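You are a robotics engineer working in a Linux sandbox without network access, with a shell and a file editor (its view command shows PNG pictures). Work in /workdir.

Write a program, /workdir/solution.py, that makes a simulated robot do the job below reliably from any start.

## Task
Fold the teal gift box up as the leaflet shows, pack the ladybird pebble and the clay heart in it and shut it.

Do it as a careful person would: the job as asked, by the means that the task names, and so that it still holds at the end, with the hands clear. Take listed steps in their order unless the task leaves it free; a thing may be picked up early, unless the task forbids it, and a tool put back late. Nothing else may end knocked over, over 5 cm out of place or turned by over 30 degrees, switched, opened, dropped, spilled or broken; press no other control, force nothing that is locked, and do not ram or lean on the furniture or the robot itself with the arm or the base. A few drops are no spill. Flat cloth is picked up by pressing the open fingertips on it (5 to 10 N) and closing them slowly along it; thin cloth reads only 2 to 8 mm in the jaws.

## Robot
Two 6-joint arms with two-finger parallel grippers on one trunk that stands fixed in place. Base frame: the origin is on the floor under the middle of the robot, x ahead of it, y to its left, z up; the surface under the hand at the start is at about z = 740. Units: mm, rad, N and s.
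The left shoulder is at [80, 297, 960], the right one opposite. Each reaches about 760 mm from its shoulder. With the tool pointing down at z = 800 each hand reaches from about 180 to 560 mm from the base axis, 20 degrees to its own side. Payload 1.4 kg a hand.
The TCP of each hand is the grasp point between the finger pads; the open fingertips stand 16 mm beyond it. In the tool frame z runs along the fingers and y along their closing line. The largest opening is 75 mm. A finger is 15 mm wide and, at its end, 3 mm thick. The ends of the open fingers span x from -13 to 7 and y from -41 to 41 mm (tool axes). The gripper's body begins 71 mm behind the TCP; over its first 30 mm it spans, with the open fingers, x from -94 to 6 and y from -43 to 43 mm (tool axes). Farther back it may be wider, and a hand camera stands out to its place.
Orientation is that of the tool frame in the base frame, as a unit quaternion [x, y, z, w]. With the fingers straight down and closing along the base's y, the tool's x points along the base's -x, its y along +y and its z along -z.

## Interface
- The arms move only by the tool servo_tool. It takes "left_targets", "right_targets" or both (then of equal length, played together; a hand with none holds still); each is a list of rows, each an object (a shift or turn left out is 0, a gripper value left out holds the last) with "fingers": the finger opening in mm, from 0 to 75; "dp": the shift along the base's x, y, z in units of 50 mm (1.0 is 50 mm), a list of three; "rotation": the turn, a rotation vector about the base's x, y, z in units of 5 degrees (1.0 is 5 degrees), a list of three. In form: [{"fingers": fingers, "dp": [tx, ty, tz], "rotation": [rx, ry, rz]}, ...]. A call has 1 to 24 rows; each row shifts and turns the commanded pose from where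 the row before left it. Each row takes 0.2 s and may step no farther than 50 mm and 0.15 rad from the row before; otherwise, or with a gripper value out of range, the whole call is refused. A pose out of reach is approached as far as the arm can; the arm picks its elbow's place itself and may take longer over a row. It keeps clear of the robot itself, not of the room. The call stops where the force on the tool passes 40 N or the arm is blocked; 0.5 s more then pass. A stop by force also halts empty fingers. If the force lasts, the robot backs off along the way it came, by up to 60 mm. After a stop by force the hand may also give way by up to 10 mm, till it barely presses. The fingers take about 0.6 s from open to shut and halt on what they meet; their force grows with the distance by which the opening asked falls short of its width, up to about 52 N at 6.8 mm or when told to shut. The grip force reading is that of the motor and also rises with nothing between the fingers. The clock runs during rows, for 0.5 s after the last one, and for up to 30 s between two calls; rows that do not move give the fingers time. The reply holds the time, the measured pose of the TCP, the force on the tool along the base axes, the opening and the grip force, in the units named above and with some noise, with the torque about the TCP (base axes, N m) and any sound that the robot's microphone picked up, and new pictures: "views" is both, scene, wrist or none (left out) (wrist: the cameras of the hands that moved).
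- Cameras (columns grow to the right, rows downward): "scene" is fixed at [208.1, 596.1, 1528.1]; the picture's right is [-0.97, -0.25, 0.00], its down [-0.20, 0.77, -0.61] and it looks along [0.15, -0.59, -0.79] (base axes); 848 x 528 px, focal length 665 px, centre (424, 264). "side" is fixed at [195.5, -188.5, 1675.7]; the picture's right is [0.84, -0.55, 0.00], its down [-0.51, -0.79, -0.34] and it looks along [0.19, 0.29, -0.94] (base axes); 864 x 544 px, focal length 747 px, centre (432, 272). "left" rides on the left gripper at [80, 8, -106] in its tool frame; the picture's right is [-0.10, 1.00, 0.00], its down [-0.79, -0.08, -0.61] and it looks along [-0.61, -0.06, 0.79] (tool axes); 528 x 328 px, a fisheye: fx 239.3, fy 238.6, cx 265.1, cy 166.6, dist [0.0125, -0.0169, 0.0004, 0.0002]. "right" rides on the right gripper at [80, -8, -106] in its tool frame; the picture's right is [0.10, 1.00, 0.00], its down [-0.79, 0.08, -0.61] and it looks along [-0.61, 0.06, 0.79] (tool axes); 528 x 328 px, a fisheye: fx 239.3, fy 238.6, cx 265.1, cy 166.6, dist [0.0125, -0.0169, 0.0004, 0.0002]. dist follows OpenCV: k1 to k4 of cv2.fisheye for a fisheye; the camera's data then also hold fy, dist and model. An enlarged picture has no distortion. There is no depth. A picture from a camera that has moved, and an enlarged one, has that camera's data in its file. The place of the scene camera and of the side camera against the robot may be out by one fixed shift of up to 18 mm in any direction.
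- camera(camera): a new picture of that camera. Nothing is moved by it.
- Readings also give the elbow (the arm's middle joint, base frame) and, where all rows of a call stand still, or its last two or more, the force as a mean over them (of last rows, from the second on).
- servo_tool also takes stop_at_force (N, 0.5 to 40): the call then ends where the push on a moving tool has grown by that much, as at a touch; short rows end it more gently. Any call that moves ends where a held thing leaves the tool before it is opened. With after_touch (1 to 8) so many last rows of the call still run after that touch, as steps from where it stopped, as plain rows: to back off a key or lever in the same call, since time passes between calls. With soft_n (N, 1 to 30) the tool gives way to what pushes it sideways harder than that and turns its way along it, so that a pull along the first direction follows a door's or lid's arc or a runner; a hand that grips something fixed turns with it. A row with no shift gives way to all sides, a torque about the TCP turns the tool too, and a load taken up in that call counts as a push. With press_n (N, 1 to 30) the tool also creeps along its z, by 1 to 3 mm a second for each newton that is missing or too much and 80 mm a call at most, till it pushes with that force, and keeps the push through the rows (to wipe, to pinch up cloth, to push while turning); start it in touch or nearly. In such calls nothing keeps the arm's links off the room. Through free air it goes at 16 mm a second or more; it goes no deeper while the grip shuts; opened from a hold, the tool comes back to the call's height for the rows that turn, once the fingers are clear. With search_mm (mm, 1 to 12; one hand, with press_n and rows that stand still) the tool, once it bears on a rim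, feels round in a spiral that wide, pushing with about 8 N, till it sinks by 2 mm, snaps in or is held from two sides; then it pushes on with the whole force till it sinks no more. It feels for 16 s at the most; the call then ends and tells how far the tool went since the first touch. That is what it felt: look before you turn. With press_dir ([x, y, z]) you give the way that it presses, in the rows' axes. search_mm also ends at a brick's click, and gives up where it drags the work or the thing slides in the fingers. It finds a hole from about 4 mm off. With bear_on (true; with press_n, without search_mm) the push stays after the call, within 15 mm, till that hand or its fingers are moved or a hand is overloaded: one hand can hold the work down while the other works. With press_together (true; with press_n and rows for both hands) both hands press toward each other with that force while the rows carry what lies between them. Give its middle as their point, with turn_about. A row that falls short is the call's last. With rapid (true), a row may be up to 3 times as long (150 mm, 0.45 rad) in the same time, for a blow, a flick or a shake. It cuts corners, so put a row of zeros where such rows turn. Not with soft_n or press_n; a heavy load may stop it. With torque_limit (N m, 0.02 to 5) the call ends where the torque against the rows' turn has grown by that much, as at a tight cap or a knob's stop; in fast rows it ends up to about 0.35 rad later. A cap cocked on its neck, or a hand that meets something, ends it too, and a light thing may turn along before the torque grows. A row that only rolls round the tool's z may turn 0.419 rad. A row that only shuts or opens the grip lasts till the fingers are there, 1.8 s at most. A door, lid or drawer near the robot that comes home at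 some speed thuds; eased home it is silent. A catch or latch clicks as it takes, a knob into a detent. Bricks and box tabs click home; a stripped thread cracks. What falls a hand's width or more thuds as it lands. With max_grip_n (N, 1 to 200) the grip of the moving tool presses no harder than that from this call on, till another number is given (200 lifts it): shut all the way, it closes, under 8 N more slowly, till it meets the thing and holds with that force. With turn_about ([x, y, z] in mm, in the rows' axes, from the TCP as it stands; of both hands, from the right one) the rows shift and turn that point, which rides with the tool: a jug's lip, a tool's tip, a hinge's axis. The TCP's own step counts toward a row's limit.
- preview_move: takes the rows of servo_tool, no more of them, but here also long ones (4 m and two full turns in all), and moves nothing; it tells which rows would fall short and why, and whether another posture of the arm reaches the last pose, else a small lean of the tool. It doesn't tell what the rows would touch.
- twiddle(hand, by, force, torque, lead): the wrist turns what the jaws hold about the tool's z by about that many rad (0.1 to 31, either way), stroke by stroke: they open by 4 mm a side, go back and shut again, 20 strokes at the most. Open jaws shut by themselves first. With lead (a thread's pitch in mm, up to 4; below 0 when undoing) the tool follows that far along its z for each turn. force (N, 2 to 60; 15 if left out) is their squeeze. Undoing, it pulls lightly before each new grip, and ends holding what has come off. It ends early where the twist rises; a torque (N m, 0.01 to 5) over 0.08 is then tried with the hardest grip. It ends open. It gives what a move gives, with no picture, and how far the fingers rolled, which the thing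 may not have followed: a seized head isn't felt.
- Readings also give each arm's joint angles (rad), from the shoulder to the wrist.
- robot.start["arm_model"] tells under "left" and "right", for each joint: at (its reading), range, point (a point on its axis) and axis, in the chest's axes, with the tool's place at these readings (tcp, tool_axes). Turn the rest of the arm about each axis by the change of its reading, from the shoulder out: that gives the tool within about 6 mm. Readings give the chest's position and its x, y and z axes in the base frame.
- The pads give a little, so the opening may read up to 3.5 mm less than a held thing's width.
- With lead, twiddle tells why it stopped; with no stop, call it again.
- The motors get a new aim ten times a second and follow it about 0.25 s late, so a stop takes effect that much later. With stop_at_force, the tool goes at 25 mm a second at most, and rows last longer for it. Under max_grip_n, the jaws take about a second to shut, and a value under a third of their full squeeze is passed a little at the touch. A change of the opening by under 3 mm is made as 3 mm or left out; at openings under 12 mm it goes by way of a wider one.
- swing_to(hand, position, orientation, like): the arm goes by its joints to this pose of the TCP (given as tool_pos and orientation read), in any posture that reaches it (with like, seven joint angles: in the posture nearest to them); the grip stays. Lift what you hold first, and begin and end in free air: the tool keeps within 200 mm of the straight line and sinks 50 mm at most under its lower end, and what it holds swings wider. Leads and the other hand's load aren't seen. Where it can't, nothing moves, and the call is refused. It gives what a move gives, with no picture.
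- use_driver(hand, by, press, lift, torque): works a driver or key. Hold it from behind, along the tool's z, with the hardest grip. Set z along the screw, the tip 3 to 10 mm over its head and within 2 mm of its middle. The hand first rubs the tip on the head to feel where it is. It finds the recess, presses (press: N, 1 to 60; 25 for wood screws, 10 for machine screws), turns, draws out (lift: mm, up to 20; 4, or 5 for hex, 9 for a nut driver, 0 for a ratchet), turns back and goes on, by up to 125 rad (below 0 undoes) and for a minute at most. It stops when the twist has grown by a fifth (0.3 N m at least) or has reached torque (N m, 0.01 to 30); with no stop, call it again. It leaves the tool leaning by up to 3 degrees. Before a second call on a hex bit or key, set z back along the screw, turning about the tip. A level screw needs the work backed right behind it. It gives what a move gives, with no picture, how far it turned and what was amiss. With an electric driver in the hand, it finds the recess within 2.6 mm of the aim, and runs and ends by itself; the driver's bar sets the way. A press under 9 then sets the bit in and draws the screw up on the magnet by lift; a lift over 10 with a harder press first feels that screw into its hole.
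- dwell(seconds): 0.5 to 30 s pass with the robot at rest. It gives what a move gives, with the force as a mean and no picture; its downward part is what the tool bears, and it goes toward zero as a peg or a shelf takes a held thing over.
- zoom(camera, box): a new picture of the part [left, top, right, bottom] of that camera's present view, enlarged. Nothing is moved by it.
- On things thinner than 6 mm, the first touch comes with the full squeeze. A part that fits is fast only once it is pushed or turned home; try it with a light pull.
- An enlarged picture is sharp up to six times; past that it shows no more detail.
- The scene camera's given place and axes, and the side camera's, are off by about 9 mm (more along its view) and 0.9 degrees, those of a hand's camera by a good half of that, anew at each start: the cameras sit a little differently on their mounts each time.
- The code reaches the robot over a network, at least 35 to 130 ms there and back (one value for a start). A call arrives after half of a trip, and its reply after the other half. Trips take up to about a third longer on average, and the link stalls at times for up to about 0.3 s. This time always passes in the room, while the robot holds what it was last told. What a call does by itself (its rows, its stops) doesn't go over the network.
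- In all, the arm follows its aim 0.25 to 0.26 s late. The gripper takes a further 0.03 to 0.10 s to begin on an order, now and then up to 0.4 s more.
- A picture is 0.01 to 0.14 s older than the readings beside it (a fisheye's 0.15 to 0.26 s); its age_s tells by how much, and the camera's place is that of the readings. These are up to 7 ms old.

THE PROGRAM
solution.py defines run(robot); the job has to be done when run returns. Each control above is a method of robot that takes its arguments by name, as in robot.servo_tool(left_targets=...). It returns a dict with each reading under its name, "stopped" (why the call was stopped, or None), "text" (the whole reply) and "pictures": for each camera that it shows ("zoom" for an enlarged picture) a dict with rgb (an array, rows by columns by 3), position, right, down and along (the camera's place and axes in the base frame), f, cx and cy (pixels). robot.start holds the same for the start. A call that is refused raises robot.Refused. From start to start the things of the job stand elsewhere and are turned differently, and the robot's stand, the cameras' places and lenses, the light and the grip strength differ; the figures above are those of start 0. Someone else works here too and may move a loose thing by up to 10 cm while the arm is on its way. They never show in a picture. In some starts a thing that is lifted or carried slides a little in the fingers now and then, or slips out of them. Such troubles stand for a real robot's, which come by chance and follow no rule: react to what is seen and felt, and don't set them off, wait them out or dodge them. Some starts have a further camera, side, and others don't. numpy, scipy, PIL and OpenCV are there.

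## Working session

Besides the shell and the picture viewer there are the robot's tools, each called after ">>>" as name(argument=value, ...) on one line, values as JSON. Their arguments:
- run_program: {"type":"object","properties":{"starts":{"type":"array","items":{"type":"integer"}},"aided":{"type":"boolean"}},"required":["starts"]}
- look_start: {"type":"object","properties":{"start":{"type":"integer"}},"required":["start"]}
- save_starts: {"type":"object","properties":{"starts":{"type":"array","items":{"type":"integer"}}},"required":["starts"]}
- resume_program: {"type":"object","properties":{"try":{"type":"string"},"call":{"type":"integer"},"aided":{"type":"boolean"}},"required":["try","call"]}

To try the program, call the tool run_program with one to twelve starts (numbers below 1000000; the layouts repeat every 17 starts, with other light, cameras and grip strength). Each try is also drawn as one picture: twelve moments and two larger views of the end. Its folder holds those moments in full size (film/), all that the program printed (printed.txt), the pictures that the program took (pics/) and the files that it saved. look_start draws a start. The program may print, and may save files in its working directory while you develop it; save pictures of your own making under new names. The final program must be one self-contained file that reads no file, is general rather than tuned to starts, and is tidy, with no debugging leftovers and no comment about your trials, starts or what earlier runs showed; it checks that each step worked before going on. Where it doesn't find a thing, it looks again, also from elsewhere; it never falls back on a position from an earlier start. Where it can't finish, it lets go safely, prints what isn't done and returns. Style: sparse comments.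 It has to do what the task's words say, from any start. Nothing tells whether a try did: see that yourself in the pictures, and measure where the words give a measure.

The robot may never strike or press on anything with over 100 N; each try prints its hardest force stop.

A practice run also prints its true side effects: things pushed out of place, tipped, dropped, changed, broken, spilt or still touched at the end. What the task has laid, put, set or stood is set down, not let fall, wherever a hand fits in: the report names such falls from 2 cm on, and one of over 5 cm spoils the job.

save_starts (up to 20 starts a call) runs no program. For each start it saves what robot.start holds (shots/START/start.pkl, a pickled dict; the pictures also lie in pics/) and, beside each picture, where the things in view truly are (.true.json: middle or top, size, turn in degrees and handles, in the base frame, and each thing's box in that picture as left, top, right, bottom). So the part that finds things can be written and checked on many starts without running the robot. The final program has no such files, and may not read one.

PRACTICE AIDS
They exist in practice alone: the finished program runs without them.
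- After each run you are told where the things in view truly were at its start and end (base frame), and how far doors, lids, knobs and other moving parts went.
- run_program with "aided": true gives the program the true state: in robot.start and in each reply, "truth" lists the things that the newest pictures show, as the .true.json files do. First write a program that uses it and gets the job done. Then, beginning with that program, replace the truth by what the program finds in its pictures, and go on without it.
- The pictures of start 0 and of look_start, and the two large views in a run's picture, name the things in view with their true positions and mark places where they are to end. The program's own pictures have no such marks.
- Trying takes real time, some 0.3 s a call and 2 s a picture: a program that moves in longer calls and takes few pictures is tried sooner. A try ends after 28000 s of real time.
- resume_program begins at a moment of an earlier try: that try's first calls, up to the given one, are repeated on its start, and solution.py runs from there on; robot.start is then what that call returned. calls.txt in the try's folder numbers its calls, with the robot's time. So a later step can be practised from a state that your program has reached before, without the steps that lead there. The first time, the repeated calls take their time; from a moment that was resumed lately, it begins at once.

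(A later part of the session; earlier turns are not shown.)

```bash
cd /workdir && ls && wc -l src/* dev/*.py && cat build.sh && cat src/a_arm.py src/b_box.py
```

```text
build.sh
dev
ed.py
last.sh
lg.py
mont.py
pics
runs
shots
solution.py
src
start0
t1.py
t10.py
t11.py
t2.py
t3.py
t4.py
t5.py
t6.py
t7.py
t8.py
t9.py
v
  195 src/a_arm.py
   55 src/b_box.py
  139 src/d_hands.py
  310 src/e_job.py
  138 dev/arm.py
   60 dev/base0.py
   71 dev/base1.py
    3 dev/cal15.py
    4 dev/cal7.py
   84 dev/dbg.py
   19 dev/e1.py
   24 dev/e2.py
   35 dev/e3.py
   41 dev/fake.py
   36 dev/kin.py
   44 dev/track0.py
   12 dev/util.py
   14 dev/x1.py
    7 dev/x2.py
    7 dev/x3.py
 1298 total
#!/bin/bash
cat src/a_arm.py src/b_box.py $(ls src/c_*.py 2>/dev/null) src/d_hands.py src/e_job.py dev/dbg.py dev/cal7.py "$@" > solution.py; python3 -c "import ast;ast.parse(open('solution.py').read())"
import re
from contextlib import suppress
from functools import cache
from itertools import product

import cv2
import numpy as np
from scipy import ndimage as ndi
from scipy.spatial.transform import Rotation

NAME = {-1: "left", 1: "right"}
TABLE = 740.0
TIP = np.array([1.0, 0.0, 16.0])
STIFFNESS = np.array([80.0, 80.0, 80.0, 10.0, 10.0, 10.0])
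FRICTION = np.radians([0.2, 0.36, 0.44, 0.36, 0.24, 0.28])
SAG = np.radians([0, 0.05, 0.02, 0.45, 0.5, 0])
WEIGHTS = np.triu(np.ones((6, 6))) * np.array([0, 1.47, 0.98, 0.47, 0.4, 0.6]) * 9.81e-3

# Balls (x, y, z, radius) that cover a finger and the rest of the hand, from the fingertips.
FINGER = np.array([(0, 0, -5, 5), (-6, 0, -17, 9), (-3, 0, -33, 9), (-23, 0, -33, 10), (-9, 3, -55, 15), (-36, 3, -55, 16), (-12, 9, -76, 19), (-48, 8, -76, 21)])
PALM = np.array([(x, y, -102, 21) for x in (-13, -45, -77) for y in (-27, 0, 27)] + [(-45, 0, -138, 35), (-45, 0, -178, 40), (22, 0, -115, 12), (48, 0, -122, 14), (88, 0, -132, 32)])

inv, norm = np.linalg.inv, np.linalg.norm


class Trouble(Exception):
    pass


def cos(deg):
    return np.cos(np.radians(deg))


def sin(deg):
    return np.sin(np.radians(deg))


def rot(v):
    return cv2.Rodrigues(np.asarray(v, float))[0]


def rotvec(R):
    return Rotation.from_matrix(R).as_rotvec()


def unit(v):
    v = np.asarray(v, float)
    return v / (norm(v, axis=-1, keepdims=True) + 1e-12)


def wrap(deg):
    return (deg + 180) % 360 - 180


def steps(a, b, size):
    return np.linspace(a, b, int(np.ceil(abs(b - a) / size)) + 1)


def frame(p=(0, 0, 0), R=np.eye(3)):
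    T = np.eye(4)
    T[:3, :3], T[:3, 3] = R, p
    return T


def twist(x):
    return frame(x[:3], rot(x[3:6]))


def on_table(x, y, yaw):
    return frame([x, y, TABLE], rot([0, 0, np.radians(yaw)]))


def turn_about(point, axis, deg):
    R = rot(np.radians(deg) * np.asarray(axis))
    return frame(point - R @ point, R)


def apply(T, P):
    return np.asarray(P, float) @ T[:3, :3].T + T[:3, 3]


def blend(A, B, s):
    return frame(A[:3, 3] + s * (B - A)[:3, 3], rot(s * rotvec(B[:3, :3] @ A[:3, :3].T)) @ A[:3, :3])


def tool(point, wrist, camera, side=1):
    """Fingertips at point, with the wrist and the camera that way from them; side -1 mirrors all in x."""
    mirror = np.array([side, 1.0, 1.0])
    z, x = -unit(wrist * mirror), camera * mirror
    x = unit(x - z * (z @ x))
    return frame(point * mirror, np.c_[x, np.cross(z, x), z])


def shifted(T, *by):
    return frame(by) @ T


def backed(T, by):
    return T @ frame([0, 0, -by])


class Arm:
    """Kinematics of one arm, as its motors read it and as it truly stands."""

    KEEP = [0, 1, 3, 4, 5, 6]

    def __init__(self, name, start):
        model, chest = start["arm_model"][name], np.array(start["chest position"])
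        self.name = name
        self.at, self.range, point, axis = (np.array(model[k])[self.KEEP] for k in ("at", "range", "point", "axis"))
        self.point, self.axis = point + chest, unit(axis)
        self.tcp = frame(model["tcp"] + chest, rot(rotvec(np.array(model["tool_axes"]).T)))
        self.errors = np.zeros(21)  # joint offsets, arm's foot, camera's mount, fingertips
        self.read(start)
        self.settle()

    def read(self, reply):
        get = lambda key: np.array(reply[f"{self.name}_{key}"])
        self.reading = frame(get("tool_pos"), Rotation.from_quat(get("orientation")).as_matrix())
        self.q = self.solve(self.reading, get("joint angles")[self.KEEP], self.nominal)[0]
        self.opening = float(get("opening"))

    def settle(self):
        self.command, self.aim_q, self.load, self.lead = self.reading, self.q, np.zeros(6), np.zeros(6)

    def nominal(self, q):
        R, t = np.eye(3), np.zeros(3)
        points, axes = np.empty((6, 3)), np.empty((6, 3))
        for j, (p, a) in enumerate(zip(self.point, self.axis)):
            points[j], axes[j] = R @ p + t, R @ a
            R = R @ rot(a * (q[j] - self.at[j]))
            t = points[j] - R @ p
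        return frame(t, R) @ self.tcp, points, axes

    def true(self, q):
        T, points, axes = self.nominal(q)
        centres = np.array([points[0], points[1:3].mean(0), points[2:4].mean(0), *points[4:], apply(T, [-44, 0, -95])])
        lever = WEIGHTS @ centres - WEIGHTS.sum(1)[:, None] * points
        torque = axes[:, 1] * lever[:, 0] - axes[:, 0] * lever[:, 1]
        T, points, axes = self.nominal(q + self.errors[:6] + SAG * torque)
        foot = frame(self.point[0]) @ twist(self.errors[6:12]) @ frame(-self.point[0])
        return foot @ T @ frame(TIP + self.errors[18:]), apply(foot, points), axes @ foot[:3, :3].T

    def solve(self, goal, q, model):
        for _ in range(30):
            T, points, axes = model(q)
            miss = np.r_[goal[:3, 3] - T[:3, 3], 200 * rotvec(goal[:3, :3] @ T[:3, :3].T)]
            if norm(miss) < 0.03:
                break
            J = np.c_[np.cross(axes, T[:3, 3] - points), 200 * axes]
            step = np.linalg.solve(J @ J.T + (20 + miss @ miss / 4) * np.eye(6), J @ miss)
            q = np.clip(q + step * min(1, 0.5 / np.abs(step).max()), *self.range.T)
        return q, norm(miss)

    def posture(self, goal):
        """Joint angles for goal, or None if the arm can't take it with room to spare."""
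        out = apply(goal, [-45, 0, -182]) - self.point[0]
        q, miss = self.solve(goal, np.array([-np.arctan2(out[1], out[0]), 0.8, 1.5, 0.8, 1.57, 0]), self.true)
        spare = min(*(q - self.range[:, 0]), *(self.range[:, 1] - q))
        bulk = apply(goal, [[88, 0, -132], [-45, 0, -110], [-45, 0, -182]])
        near_trunk = (bulk[:, 0] < [215, 240, 230]) & (bulk[:, 2] < 950)
        cramped = near_trunk.any() or norm((bulk[0] - self.point[0])[:2]) < 120
        return q if miss < 1 and spare > 0.08 and q[2] > 0.65 and not cramped else None

    def balls(self, q, opening):
        T, points, axes = self.true(q)
        finger = FINGER + (0, opening / 2, 0, 0)
        hand = np.r_[finger, finger * (1, -1, 1, 1), PALM]
        links = [apply(T, [-45, 0, -182]) + 68 * axes[4], *np.linspace(points[3], points[2], 5)]
        return np.c_[np.r_[apply(T, hand[:, :3]), links], np.r_[hand[:, 3], [40] * 6]]

    @property
    def pose(self):
        return self.true(self.q)[0]

    @property
    def aim(self):
        return self.true(self.aim_q)[0]

    def target(self, goal, load):
        """The command that brings the tips to goal and has the soft joints push there with load."""
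        q = self.solve(goal, self.aim_q, self.true)[0]
        self.lead = np.clip(self.lead + 1.6 * (q - self.aim_q), -FRICTION, FRICTION)
        self.aim_q, self.load = q, load
        T, points, axes = self.true(q)
        torque = np.c_[np.cross(axes, T[:3, 3] - points), axes] @ load / 1000
        return self.nominal(q + self.lead + torque * (1 / STIFFNESS + SAG))[0]

    def row(self, target, opening):
        old, new = self.command, self.command if target is None else target
        shift, turn = (new - old)[:3, 3], rotvec(new[:3, :3] @ old[:3, :3].T)
        part = 1 / max(1, norm(shift) / 49, norm(turn) / 0.148)
        self.command = blend(old, new, part)
        row = {"dp": (part * shift / 50).tolist(), "rotation": (part * np.degrees(turn) / 5).tolist()}
        return row if opening is None else dict(row, fingers=float(opening))


CARD = 3.0
CORNER = [(47.5 + 20 * cos(a), 241 + 20 * sin(a)) for a in (0, 30, 60, 90)]

# The flat blank, x along its length and y toward the lid. name: parent, hinge point, way out from it, outline.
MIDDLE = {
    "base": (None, (0, 0), (0, 1), [(83, -49), (83, 49)]),
    "front": ("base", (0, -49), (0, -1), [(80, -110), (80, -49)]),
    "back": ("base", (0, 49), (0, 1), [(80, 49), (80, 110)]),
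    "lid": ("back", (0, 110), (0, 1), [(72.3, 110), (72.3, 204.3)]),
    "tuck": ("lid", (0, 204.3), (0, 1), [(67.5, 204.3), *CORNER]),
}
PAIRED = {
    "front ear": ("front", (80, 0), (1, 0), [(80, -108.3), (100, -106.5), (125, -91.5), (125, -52.5), (80, -52.5)]),
    "back ear": ("back", (80, 0), (1, 0), [(80, 52.5), (125, 52.5), (125, 91.5), (100, 106.5), (80, 108.3)]),
    "wing": ("lid", (72.3, 0), (1, 0), [(72.3, 112.5), (92, 119.5), (101, 126), (113, 138), (124.3, 153), (124.3, 181), (72.3, 199.6)]),
    "outer": ("base", (83, 0), (1, 0), [(83, -50.6), (144.2, -50.6), (144.2, 50.6), (83, 50.6)]),
    "top": ("outer", (144.2, 0), (1, 0), [(144.2, -46.5), (151, -46.3), (151, 46.3), (144.2, 46.5)]),
    "inner": ("top", (151, 0), (1, 0), [(151, -46.3), (210.7, -43.8), (210.7, 43.8), (151, 46.3)]),
}


class Panel:
    def __init__(self, parent, hinge, out, outline):
        self.parent, self.outline = parent, np.array(outline, float)
        self.hinge, self.out = np.array([*hinge, CARD / 2]), np.array([*out, 0.0])
        self.axis = np.cross(self.out, [0, 0, 1])
        self.normals = unit(np.roll(self.outline, -1, 0) - self.outline)[:, ::-1] * (1, -1)

    def beyond(self, P):
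        return (P[..., :2] @ self.normals.T - np.sum(self.normals * self.outline, 1)).max(-1)

    def distance(self, P):
        return np.hypot(np.maximum(self.beyond(P), 0), P[..., 2] - CARD / 2)


def make_panels():
    panels = {name: Panel(*spec[:3], spec[3] + [(-x, y) for x, y in spec[3][::-1]]) for name, spec in MIDDLE.items()}
    for side in NAME:
        for name, (parent, hinge, _, outline) in PAIRED.items():
            parent = (parent, side) if parent in PAIRED else parent
            panels[name, side] = Panel(parent, (side * hinge[0], 0), (side, 0), [(side * x, y) for x, y in outline[::side]])
    return panels


PANELS = make_panels()


def folded(angles):
    """For each panel, the transform from the flat blank to its folded place."""
    frames = {None: np.eye(4)}
    for name, panel in PANELS.items():
        frames[name] = frames[panel.parent] @ turn_about(panel.hinge, panel.axis, angles.get(name, 0))
    return frames
```

```bash
cd /workdir && cat src/d_hands.py dev/dbg.py dev/x2.py dev/fake.py dev/cal7.py
```

```text
class Hands:
    """Moves the fingertips through poses given in the frame of the box."""

    def __init__(self, robot):
        self.robot = robot
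        self.arms = {side: Arm(name, robot.start) for side, name in NAME.items()}
        self.place = np.zeros(3)
        self.angles = dict.fromkeys(list(PANELS)[1:], 0.0)
        self.obstacles = np.array([(0.0, 0, 0, 1)])
        self.clicks = 0
        self.bearing = None

    @property
    def box(self):
        return on_table(*self.place)

    def call(self, name, **arguments):
        reply = getattr(self.robot, name)(**arguments)
        for arm in self.arms.values():
            arm.read(reply)
        self.clicks += "click" in reply["text"]
        return reply

    def aim(self, side):
        return inv(self.box) @ self.arms[side].aim

    def pose(self, side):
        return inv(self.box) @ self.arms[side].pose

    def play(self, targets, carrying=False, **options):
        """targets: per side, equally many pairs of command and opening."""
        done = 0
        while done < (count := max(map(len, targets.values()))):
            rows = {NAME[side] + "_targets": [self.arms[side].row(*t) for t in pairs[done:done + 24]] for side, pairs in targets.items()}
            reply = self.call("servo_tool", **rows, **options)
            why = reply["stopped"] or "out of reach" * ("out of reach" in reply["text"])
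            slip = re.search(r"row (\d+).*left the tool", reply["text"])
            done += int(slip[1]) if slip else 24
            if why and (carrying or not slip):
                for arm in self.arms.values():
                    if reply["stopped"] or arm.name + "_targets" in rows:
                        arm.settle()
                raise Trouble(f"a move was cut short ({why})")
            for side, arm in self.arms.items():
                if slip and side != self.bearing:
                    pairs = targets.get(side, [(arm.command, None)] * count)
                    targets[side], arm.command = pairs[:done] + pairs[done - 1:done] * 2 + pairs[done - 1:], arm.reading

    def move(self, paths, step=25, **options):
        """paths: per side, poses or (pose, load) or (pose, load, opening); the hands keep in step."""
        targets = {side: [] for side in paths}
        for k in range(max(map(len, paths.values()))):
            legs, count = [], 1
            for side, path in paths.items():
                point, arm = path[min(k, len(path) - 1)], self.arms[side]
                T, load, *opening = point if isinstance(point, tuple) else (point, (0, 0, 0))
                A, B = arm.aim, self.box @ T
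                F, G = arm.load, (np.r_[load, 0, 0, 0][:6].reshape(2, 3) @ self.box[:3, :3].T).ravel()
                turn = norm(rotvec(B[:3, :3] @ A[:3, :3].T))
                count = max(count, norm((B - A)[:3, 3]) / step, turn / 0.12 + norm((G - F)[:3]) / 5)
                legs.append((side, A, B, F, G, opening[0] if opening else None))
            for side, A, B, F, G, opening in legs:
                targets[side] += [(self.arms[side].target(blend(A, B, s), F + s * (G - F)), opening) for s in steps(0, 1, 1 / count)[1:]]
        self.play(targets, **options)

    def go(self, side, *path, **options):
        self.move({side: path}, **options)

    def room(self, side, postures, opening=0, angles=None, alone=False):
        """How far the arm stays from everything, for each posture and each of its balls."""
        balls = np.array([self.arms[side].balls(q, opening) for q in postures])
        P, other = balls[..., :3], self.arms[-side]
        things = self.obstacles if alone else np.r_[self.obstacles, other.balls(other.aim_q, other.opening) + (0, 0, 0, 8)]
        frames = folded(angles or self.angles)
        gaps = [panel.distance(apply(inv(self.box @ frames[name]), P)) for name, panel in PANELS.items()]
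        gaps += [P[..., 2] - TABLE, np.maximum(P[..., 0] - 170, P[..., 2] - 900)]
        gaps += [(norm(P[:, :, None] - things[:, :3], axis=-1) - things[:, 3]).min(-1)]
        return np.min(gaps, 0) - balls[..., 3]

    def route(self, side, goal, opening):
        """The shortest clear chain of postures to goal, by way of up to two others."""
        arm = self.arms[side]
        ends = [arm.aim_q, arm.posture(goal)]
        if ends[1] is None:
            raise Trouble(f"the {arm.name} arm can't reach {np.round(goal[:3, 3])}")
        first, last = self.room(side, ends, opening)
        span = lambda a, b: norm((a - b) * (400, 400, 350, 250, 200, 110), axis=-1)

        @cache
        def lack(i, k):
            qs = nodes[i] + np.outer(steps(0, 1, 18 / (1 + span(nodes[i], nodes[k]))), nodes[k] - nodes[i])
            need = np.minimum(first - 8 + 0.08 * span(qs, ends[0])[:, None], last - 8 + 0.08 * span(qs, ends[1])[:, None])
            return max(0, (np.minimum(need, 18) - self.room(side, qs, opening)).max())

        nodes, near = list(ends), ([], [])
        if not lack(0, 1):
            return ends
        for T, group in zip((arm.aim, goal), near):
            for back, out, up in product((0, 70), (0, 70, 170), (0, 50, 120, 200)):
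                q = arm.posture(shifted(T, -back, -side * out, up))
                if q is not None:
                    group.append(len(nodes))
                    nodes.append(q)
        chains = sorted(((0, i, k, 1) for i, k in product(*near)), key=lambda c: sum(span(nodes[i], nodes[k]) for i, k in zip(c, c[1:])))
        for slack in (0, 6, 12, 20):
            for chain in chains:
                if all(lack(chain[i], chain[i + 1]) <= slack for i in (0, 2, 1)):
                    return [nodes[i] for i in chain]
        raise Trouble(f"the {arm.name} arm has no clear way")

    def swing(self, side, goal, opening=None):
        """A free move, evenly in all joints."""
        arm, targets = self.arms[side], []
        chain = self.route(side, self.box @ goal, max(arm.opening, opening or 0))
        for start, end in zip(chain, chain[1:]):
            A, B = arm.true(start)[0], arm.true(end)[0]
            count = 1 + 1.1 * max(norm((B - A)[:3, 3]) / 34, norm(rotvec(B[:3, :3] @ A[:3, :3].T)) / 0.12, np.abs(end - start).max() / 0.12)
            targets += [(arm.target(arm.true(start + s * (end - start))[0], np.zeros(6)), opening) for s in [*steps(0, 1, 1 / count)[1:], 1]]
        self.play({side: targets})

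    def bear(self, side, force):
        """Has the robot itself keep up this hand's push, whatever stops the other hand."""
        self.call("servo_tool", **{NAME[side] + "_targets": [{}] * 3}, press_n=force, press_dir=[0, 0, -1], bear_on=True)
        self.bearing = side

    def resync(self, side):
        """Bearing shifts the robot's commanded pose; this sets it back to the known one."""
        arm, self.bearing = self.arms[side], None
        turn = Rotation.from_matrix(arm.command[:3, :3]).as_quat()
        with suppress(self.robot.Refused):
            self.call("swing_to", hand=arm.name, position=arm.command[:3, 3].tolist(), orientation=turn.tolist(), like=np.insert(arm.q, 2, 0).tolist())

    def grip(self, side, opening, force=200):
        self.play({side: [(None, opening)] * 4}, max_grip_n=force)

    def wait(self, seconds):
        self.call("dwell", seconds=seconds)


import pickle, builtins, traceback
np.set_printoptions(precision=1, suppress=True, linewidth=200)
_out=open('out.txt','w')
def print(*a): builtins.print(*a,file=_out,flush=True)
TN={'front wall':'front','back wall':'back','lid':'lid','tuck flap':'tuck'}
for _s,_n in NAME.items():
    for _a,_b in (('front ear','front ear'),('back ear','back ear'),('lid wing','wing'),('outer wall','outer'),('wall top','top'),('inner wall','inner')): TN[f'{_n} {_a}']=(_b,_s)
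def short(k): return k if isinstance(k,str) else ''.join(w[0] for w in k[0].split())+'?RL'[k[1]]
def fmt(A): return ' '.join(f'{short(k)}={v:.0f}' for k,v in A.items() if abs(v)>1.5)
class Spy:
    def __init__(s,robot):
        s.r=robot; s.start=robot.start; s.Refused=robot.Refused; s.n=globals().get('N0',0); s.truth={}; s.log=[]; s.moved=0; s.t=0; s.note(robot.start)
    def note(s,r):
        for t in r.get('truth',[]): s.truth[t['name'].replace('teal gift box ','')]=dict(t,n=s.n)
    def fresh(s): return {k:t for k,t in s.truth.items() if t['n']>=s.moved}
    def true_angles(s): return {TN[k]:s.fresh()[k]['now'] for k in TN if k in s.fresh()}
    def __getattr__(s,name):
        def f(**kw):
            r=getattr(s.r,name)(**kw); s.n+=1
            if 'left_tool_pos' in r: s.moved=s.n; s.t=r['time']; s.last=r
            s.note(r)
            s.log.append(dict(n=s.n,name=name,r={k:v for k,v in r.items() if k!='pictures'}))
            for l in r['text'].split('\n'):
                if not l.startswith(('left_','right_','time','chest','left joints','right joints','taken')) and 'times; it has' not in l and l.strip(): print('  >>',s.n,l[:200])
            return r
        return f
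class Debug:
    trace=0
    def go(s,side,*path,**kw):
        if not s.trace or len(path)<8: return super().go(side,*path,**kw)
        for k in range(0,len(path),s.trace):
            super().go(side,*path[k:k+s.trace],**dict(kw,views='wrist')); T,G=s.pose(side),s.aim(side); b=s.robot.truth['teal gift box']
            s.save(s.robot.last['pictures'][NAME[side]],'tr')
            print('  ',s.robot.n,k+s.trace,T[:3,3].round(),'e',(T-G)[:3,3].round(),np.degrees(rotvec(T[:3,:3]@G[:3,:3].T)).round(),'F',(s.box[:3,:3].T@s.robot.last[NAME[side]+'_wrist_force']).round(),'o',s.arms[side].opening,'g',s.robot.last[NAME[side]+'_gripper_force'],b['centre'],b['yaw'],fmt(s.robot.true_angles()))
    def show(s,tag,*sides):
        for h in sides:
            T,G=s.pose(h),s.aim(h)
            print(s.robot.n,tag,'?RL'[h],'p',T[:3,3],'err',(T-G)[:3,3],'F',s.box[:3,:3].T@s.robot.last[NAME[h]+'_wrist_force'],'o',s.arms[h].opening,'g',s.robot.last[NAME[h]+'_gripper_force'],'q',np.degrees(s.arms[h].q).round())
    def save(s,p,tag): cv2.imwrite(f'p{s.robot.n:03d}_{tag}.jpg',p['rgb'][...,::-1])
    def snap(s,tag,*cams,at=(0,20,60),w=520):
        for cam in cams or ('scene',):
            if cam in NAME: s.save(s.robot.camera(camera=NAME[cam])['pictures'][NAME[cam]],tag); continue
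            if not hasattr(s,'_c'+cam): setattr(s,'_c'+cam,s.robot.camera(camera=cam)['pictures'][cam])
            c=getattr(s,'_c'+cam); d=apply(s.box,at)-c['position']; z=d@c['along']
            u=d@c['right']/z*c['f']+c['cx']; v=d@c['down']/z*c['f']+c['cy']; k=w/2*c['f']/z
            s.save(s.robot.zoom(camera=cam,box=[int(max(0,u-k)),int(max(0,v-k*.63)),int(min(u+k,c['rgb'].shape[1])),int(min(v+k*.63,c['rgb'].shape[0]))])['pictures']['zoom'],tag)
        b=s.robot.truth.get('teal gift box')
        if b: print(s.robot.n,f't={s.robot.t:.0f}',tag,b['centre'],b['yaw'],b['tilt'],fmt(s.robot.true_angles()))
    def mark(s,tag):
        st=dict(n=s.robot.n,place=s.place.tolist(),angles={k:float(v) for k,v in s.angles.items()},arms={h:{k:np.asarray(getattr(a,k)).tolist() for k in ('errors','command','aim_q','load','lead')} for h,a in s.arms.items()})
        open(f'mark_{tag}.txt','w').write(f'\nSTATE={st!r}\nN0={s.robot.n}\n'); print('MARK',tag,s.robot.n)
    def restore(s):
        s.place=np.array(STATE['place']); s.angles=dict(STATE['angles'])
        for h,a in s.arms.items():
            for k,v in STATE['arms'][h].items(): setattr(a,k,np.array(v))
            a.load=np.r_[a.load,0,0,0][:6]
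class Oracle(Debug,Job):
    def look(s,*moved,**kw):
        s.wait(.5)
        for c in ('left','right'): s.robot.camera(camera=c)
        s.snap('look')
        s.angles.update(s.robot.true_angles()); t=s.robot.fresh(); b=t['teal gift box']
        F=folded(s.angles); P=[[0,0]]; Q=[b['centre'][:2]]
        for k,n in TN.items():
            if k in t and (isinstance(n,str) or n[0] in('outer','top','inner')): P.append(apply(F[n],PANELS[n].hinge)[:2]); Q.append(t[k]['pivot'][:2])
        P,Q=np.array(P)@[1,1j],np.array(Q)@[1,1j]; z=np.sum((Q-Q.mean())*np.conj(P-P.mean()))+3000*np.exp(1j*np.radians(b['yaw'])); z/=abs(z); c=Q.mean()-z*P.mean()
        s.place=np.array([c.real,c.imag,np.degrees(np.angle(z))])
        if np.abs(c+z*P-Q).max()>2: s.place=np.array([*b['centre'][:2],b['yaw']])
def run(robot):
    spy=Spy(robot)
    try:
        if 'arm_model' not in spy.start: spy.start=dict(spy.start,arm_model=ARM_MODEL)
        main(spy)
    except Trouble as e: print('TROUBLE',e)
    except Exception: print(traceback.format_exc())
    finally: pickle.dump(spy.log,open('log.pkl','wb'))
def oracle(spy):
    j=Oracle(spy)
    for h,a in j.arms.items(): a.errors[:18]=CAL[NAME[h]]
    j.place=STATION.copy()
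    if 'STATE' in globals(): j.restore()
    return j
def main(spy):
    j=oracle(spy); j.angles.update(front=89,back=90)
    j.steady(-1,0,15,35); j.drag(-1,(440,0,-90)); j.release(-1); j.look(); j.steady(-1,15); j.look(); j.mark('held'); j.trace=3
    j.bend_tuck(1); j.look(); j.mark('tuck'); j.trace=0
    j.fold_wing(1); j.release(-1); j.rest(-1); j.look()
    j.steady(1,15); j.look(); j.fold_wing(-1); j.release(1); j.rest(); j.look(); j.mark('wings')
    j.lean_on(-1); j.show('lean',-1); j.look(); j.trace=3; j.shut(1); j.let_go(-1); j.rest(); j.look(); j.wait(10); j.look()
import pickle,glob,sys
def load(*extra):
    g={}
    src=''.join(open(f).read() for f in sorted(glob.glob('/workdir/src/*.py')))+open('/workdir/dev/cal7.py').read()+''.join(open(f).read() for f in extra)
    src+='''
import pickle
np.set_printoptions(precision=1, suppress=True, linewidth=200)
def short(k): return k if isinstance(k,str) else ''.join(w[0] for w in k[0].split())+'?RL'[k[1]]
class FR:
    start=pickle.load(open('/workdir/shots/7/start.pkl','rb'))
class Fake(Job):
    trace=0
    def play(s,rows,**kw):
        for h,r in rows.items():
            a=s.arms[h]; a.q=a.aim_q
            for x in r: a.opening=a.opening if x[1] is None else x[1]
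        s.rows=getattr(s,'rows',0)+max(map(len,rows.values()))
    def wait(s,t): pass
    def show(s,*a): pass
    def snap(s,*a,**k): pass
    def look(s,*a,**k): pass
    def mark(s,*a): pass
    def report(s,side,T,opening=0,angles=None,tag='',n=4):
        arm=s.arms[side]; G=s.box@T; out=apply(G,[-45,0,-182])-arm.point[0]
        q,miss=arm.solve(G,np.array([-np.arctan2(out[1],out[0]),.8,1.5,.8,1.57,0]),arm.true)
        b=arm.balls(q,opening); P=b[:,:3]; o=s.arms[-side]; ob=o.balls(o.aim_q,o.opening); F=folded({**s.angles,**(angles or {})})
        G_={short(k):p.distance(apply(inv(s.box@F[k]),P))-1.5 for k,p in PANELS.items()}
        G_['table']=P[:,2]-TABLE; G_['plat']=np.maximum(P[:,0]-170,P[:,2]-900); G_['ARM']=(norm(P[:,None]-ob[:,:3],axis=-1)-ob[:,3]).min(-1)
        L=sorted(((v-b[:,3]).min(),k,(v-b[:,3]).argmin()) for k,v in G_.items())
        print(tag,T[:3,3].round(),'ok' if arm.posture(G) is not None else 'NO',f'miss {miss:.0f}',np.degrees(q).round(),' '.join(f'{k}:{d:.0f}({i})' for d,k,i in L[:n]))
def fake():
    j=Fake(FR)
    j.place=STATION.copy()
    if 'STATE' in globals():
        j.place=np.array(STATE['place']); j.angles=dict(STATE['angles'])
        for h,a in j.arms.items():
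            for k,v in STATE['arms'][h].items(): setattr(a,k,np.array(v))
            a.load=np.r_[a.load,0,0,0][:6]; a.q=a.aim_q; a.opening=0
    return j
'''
    exec(compile(src,'all','exec'),g); return g
CAL={}
CAL['left']=[0.00284, -0.00807, 0.00749, -0.01205, 0.00946, -0.02073, 1.26334, -0.42013, -0.70863, 0.0012, -0.01096, -0.0041, 5.71801, 2.3509, -8.97581, -0.00796, -0.00489, 0.00067]
CAL['right']=[-0.00957, -0.00578, 0.00159, 0.03721, -0.03949, 0.06898, 7.72301, -1.81826, -2.53575, -0.00254, -0.01013, -0.01378, -3.54215, -0.30174, 3.40921, 0.00594, -0.00669, 0.00388]
ARM_MODEL={'left': {'at': [0.72239, 0.20717, 0.0, 1.44234, 1.48842, 1.56259, 0.71977], 'range': [[-2.58309, 3.01942], [-1.53589, 2.05949], [0.0, 0.0], [0.03491, 3.05433], [-1.53589, 1.53589], [0.03491, 3.10669], [-2.05949, 2.05949]], 'point': [[60.0, 300.0, -40.9], [75.0, 286.8, 0.0], [75.0, 286.8, 0.0], [115.7, 250.9, 258.4], [302.5, 86.2, 298.9], [332.3, 60.0, 225.1], [302.6, 85.8, 189.6]], 'axis': [[0.0, 0.0, -1.0], [0.6612, 0.7502, 0.0], [0.0, 0.0, 0.0], [0.6612, 0.7502, 0.0], [0.6612, 0.7502, 0.0], [0.7502, -0.6612, 0.0037], [0.0026, 0.0086, 1.0]], 'slides': [False, False, False, False, False, False, False], 'tcp': [258.3, 84.8, 58.7], 'tool_axes': [[-1.0, 0.0027, 0.0026], [0.0026, 1.0, -0.0086], [-0.0026, -0.0086, -1.0]]}, 'right': {'at': [0.2227, 0.39706, 0.0, 1.45752, 1.28282, 1.56382, 0.22235], 'range': [[-2.58309, 3.01942], [-1.53589, 2.05949], [0.0, 0.0], [0.03491, 3.05433], [-1.53589, 1.53589], [0.03491, 3.10669], [-2.05949, 2.05949]], 'point': [[60.0, -300.0, -40.9], [79.5, -295.6, 0.0], [79.5, -295.6, 0.0], [179.1, -273.0, 243.5], [424.8, -217.3, 232.5], [463.7, -208.6, 158.6], [425.2, -217.0, 123.2]], 'axis': [[0.0, 0.0, 1.0], [-0.2209, 0.9753, 0.0], [0.0, 0.0, 0.0], [-0.2209, 0.9753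, 0.0], [-0.2209, 0.9753, 0.0], [-0.9753, -0.2209, -0.0041], [0.0025, 0.0076, -1.0]], 'slides': [False, False, False, False, False, False, False], 'tcp': [381.6, -216.0, -7.9], 'tool_axes': [[-1.0, -0.0003, -0.0025], [-0.0003, 1.0, 0.0076], [0.0025, 0.0076, -1.0]]}}
```

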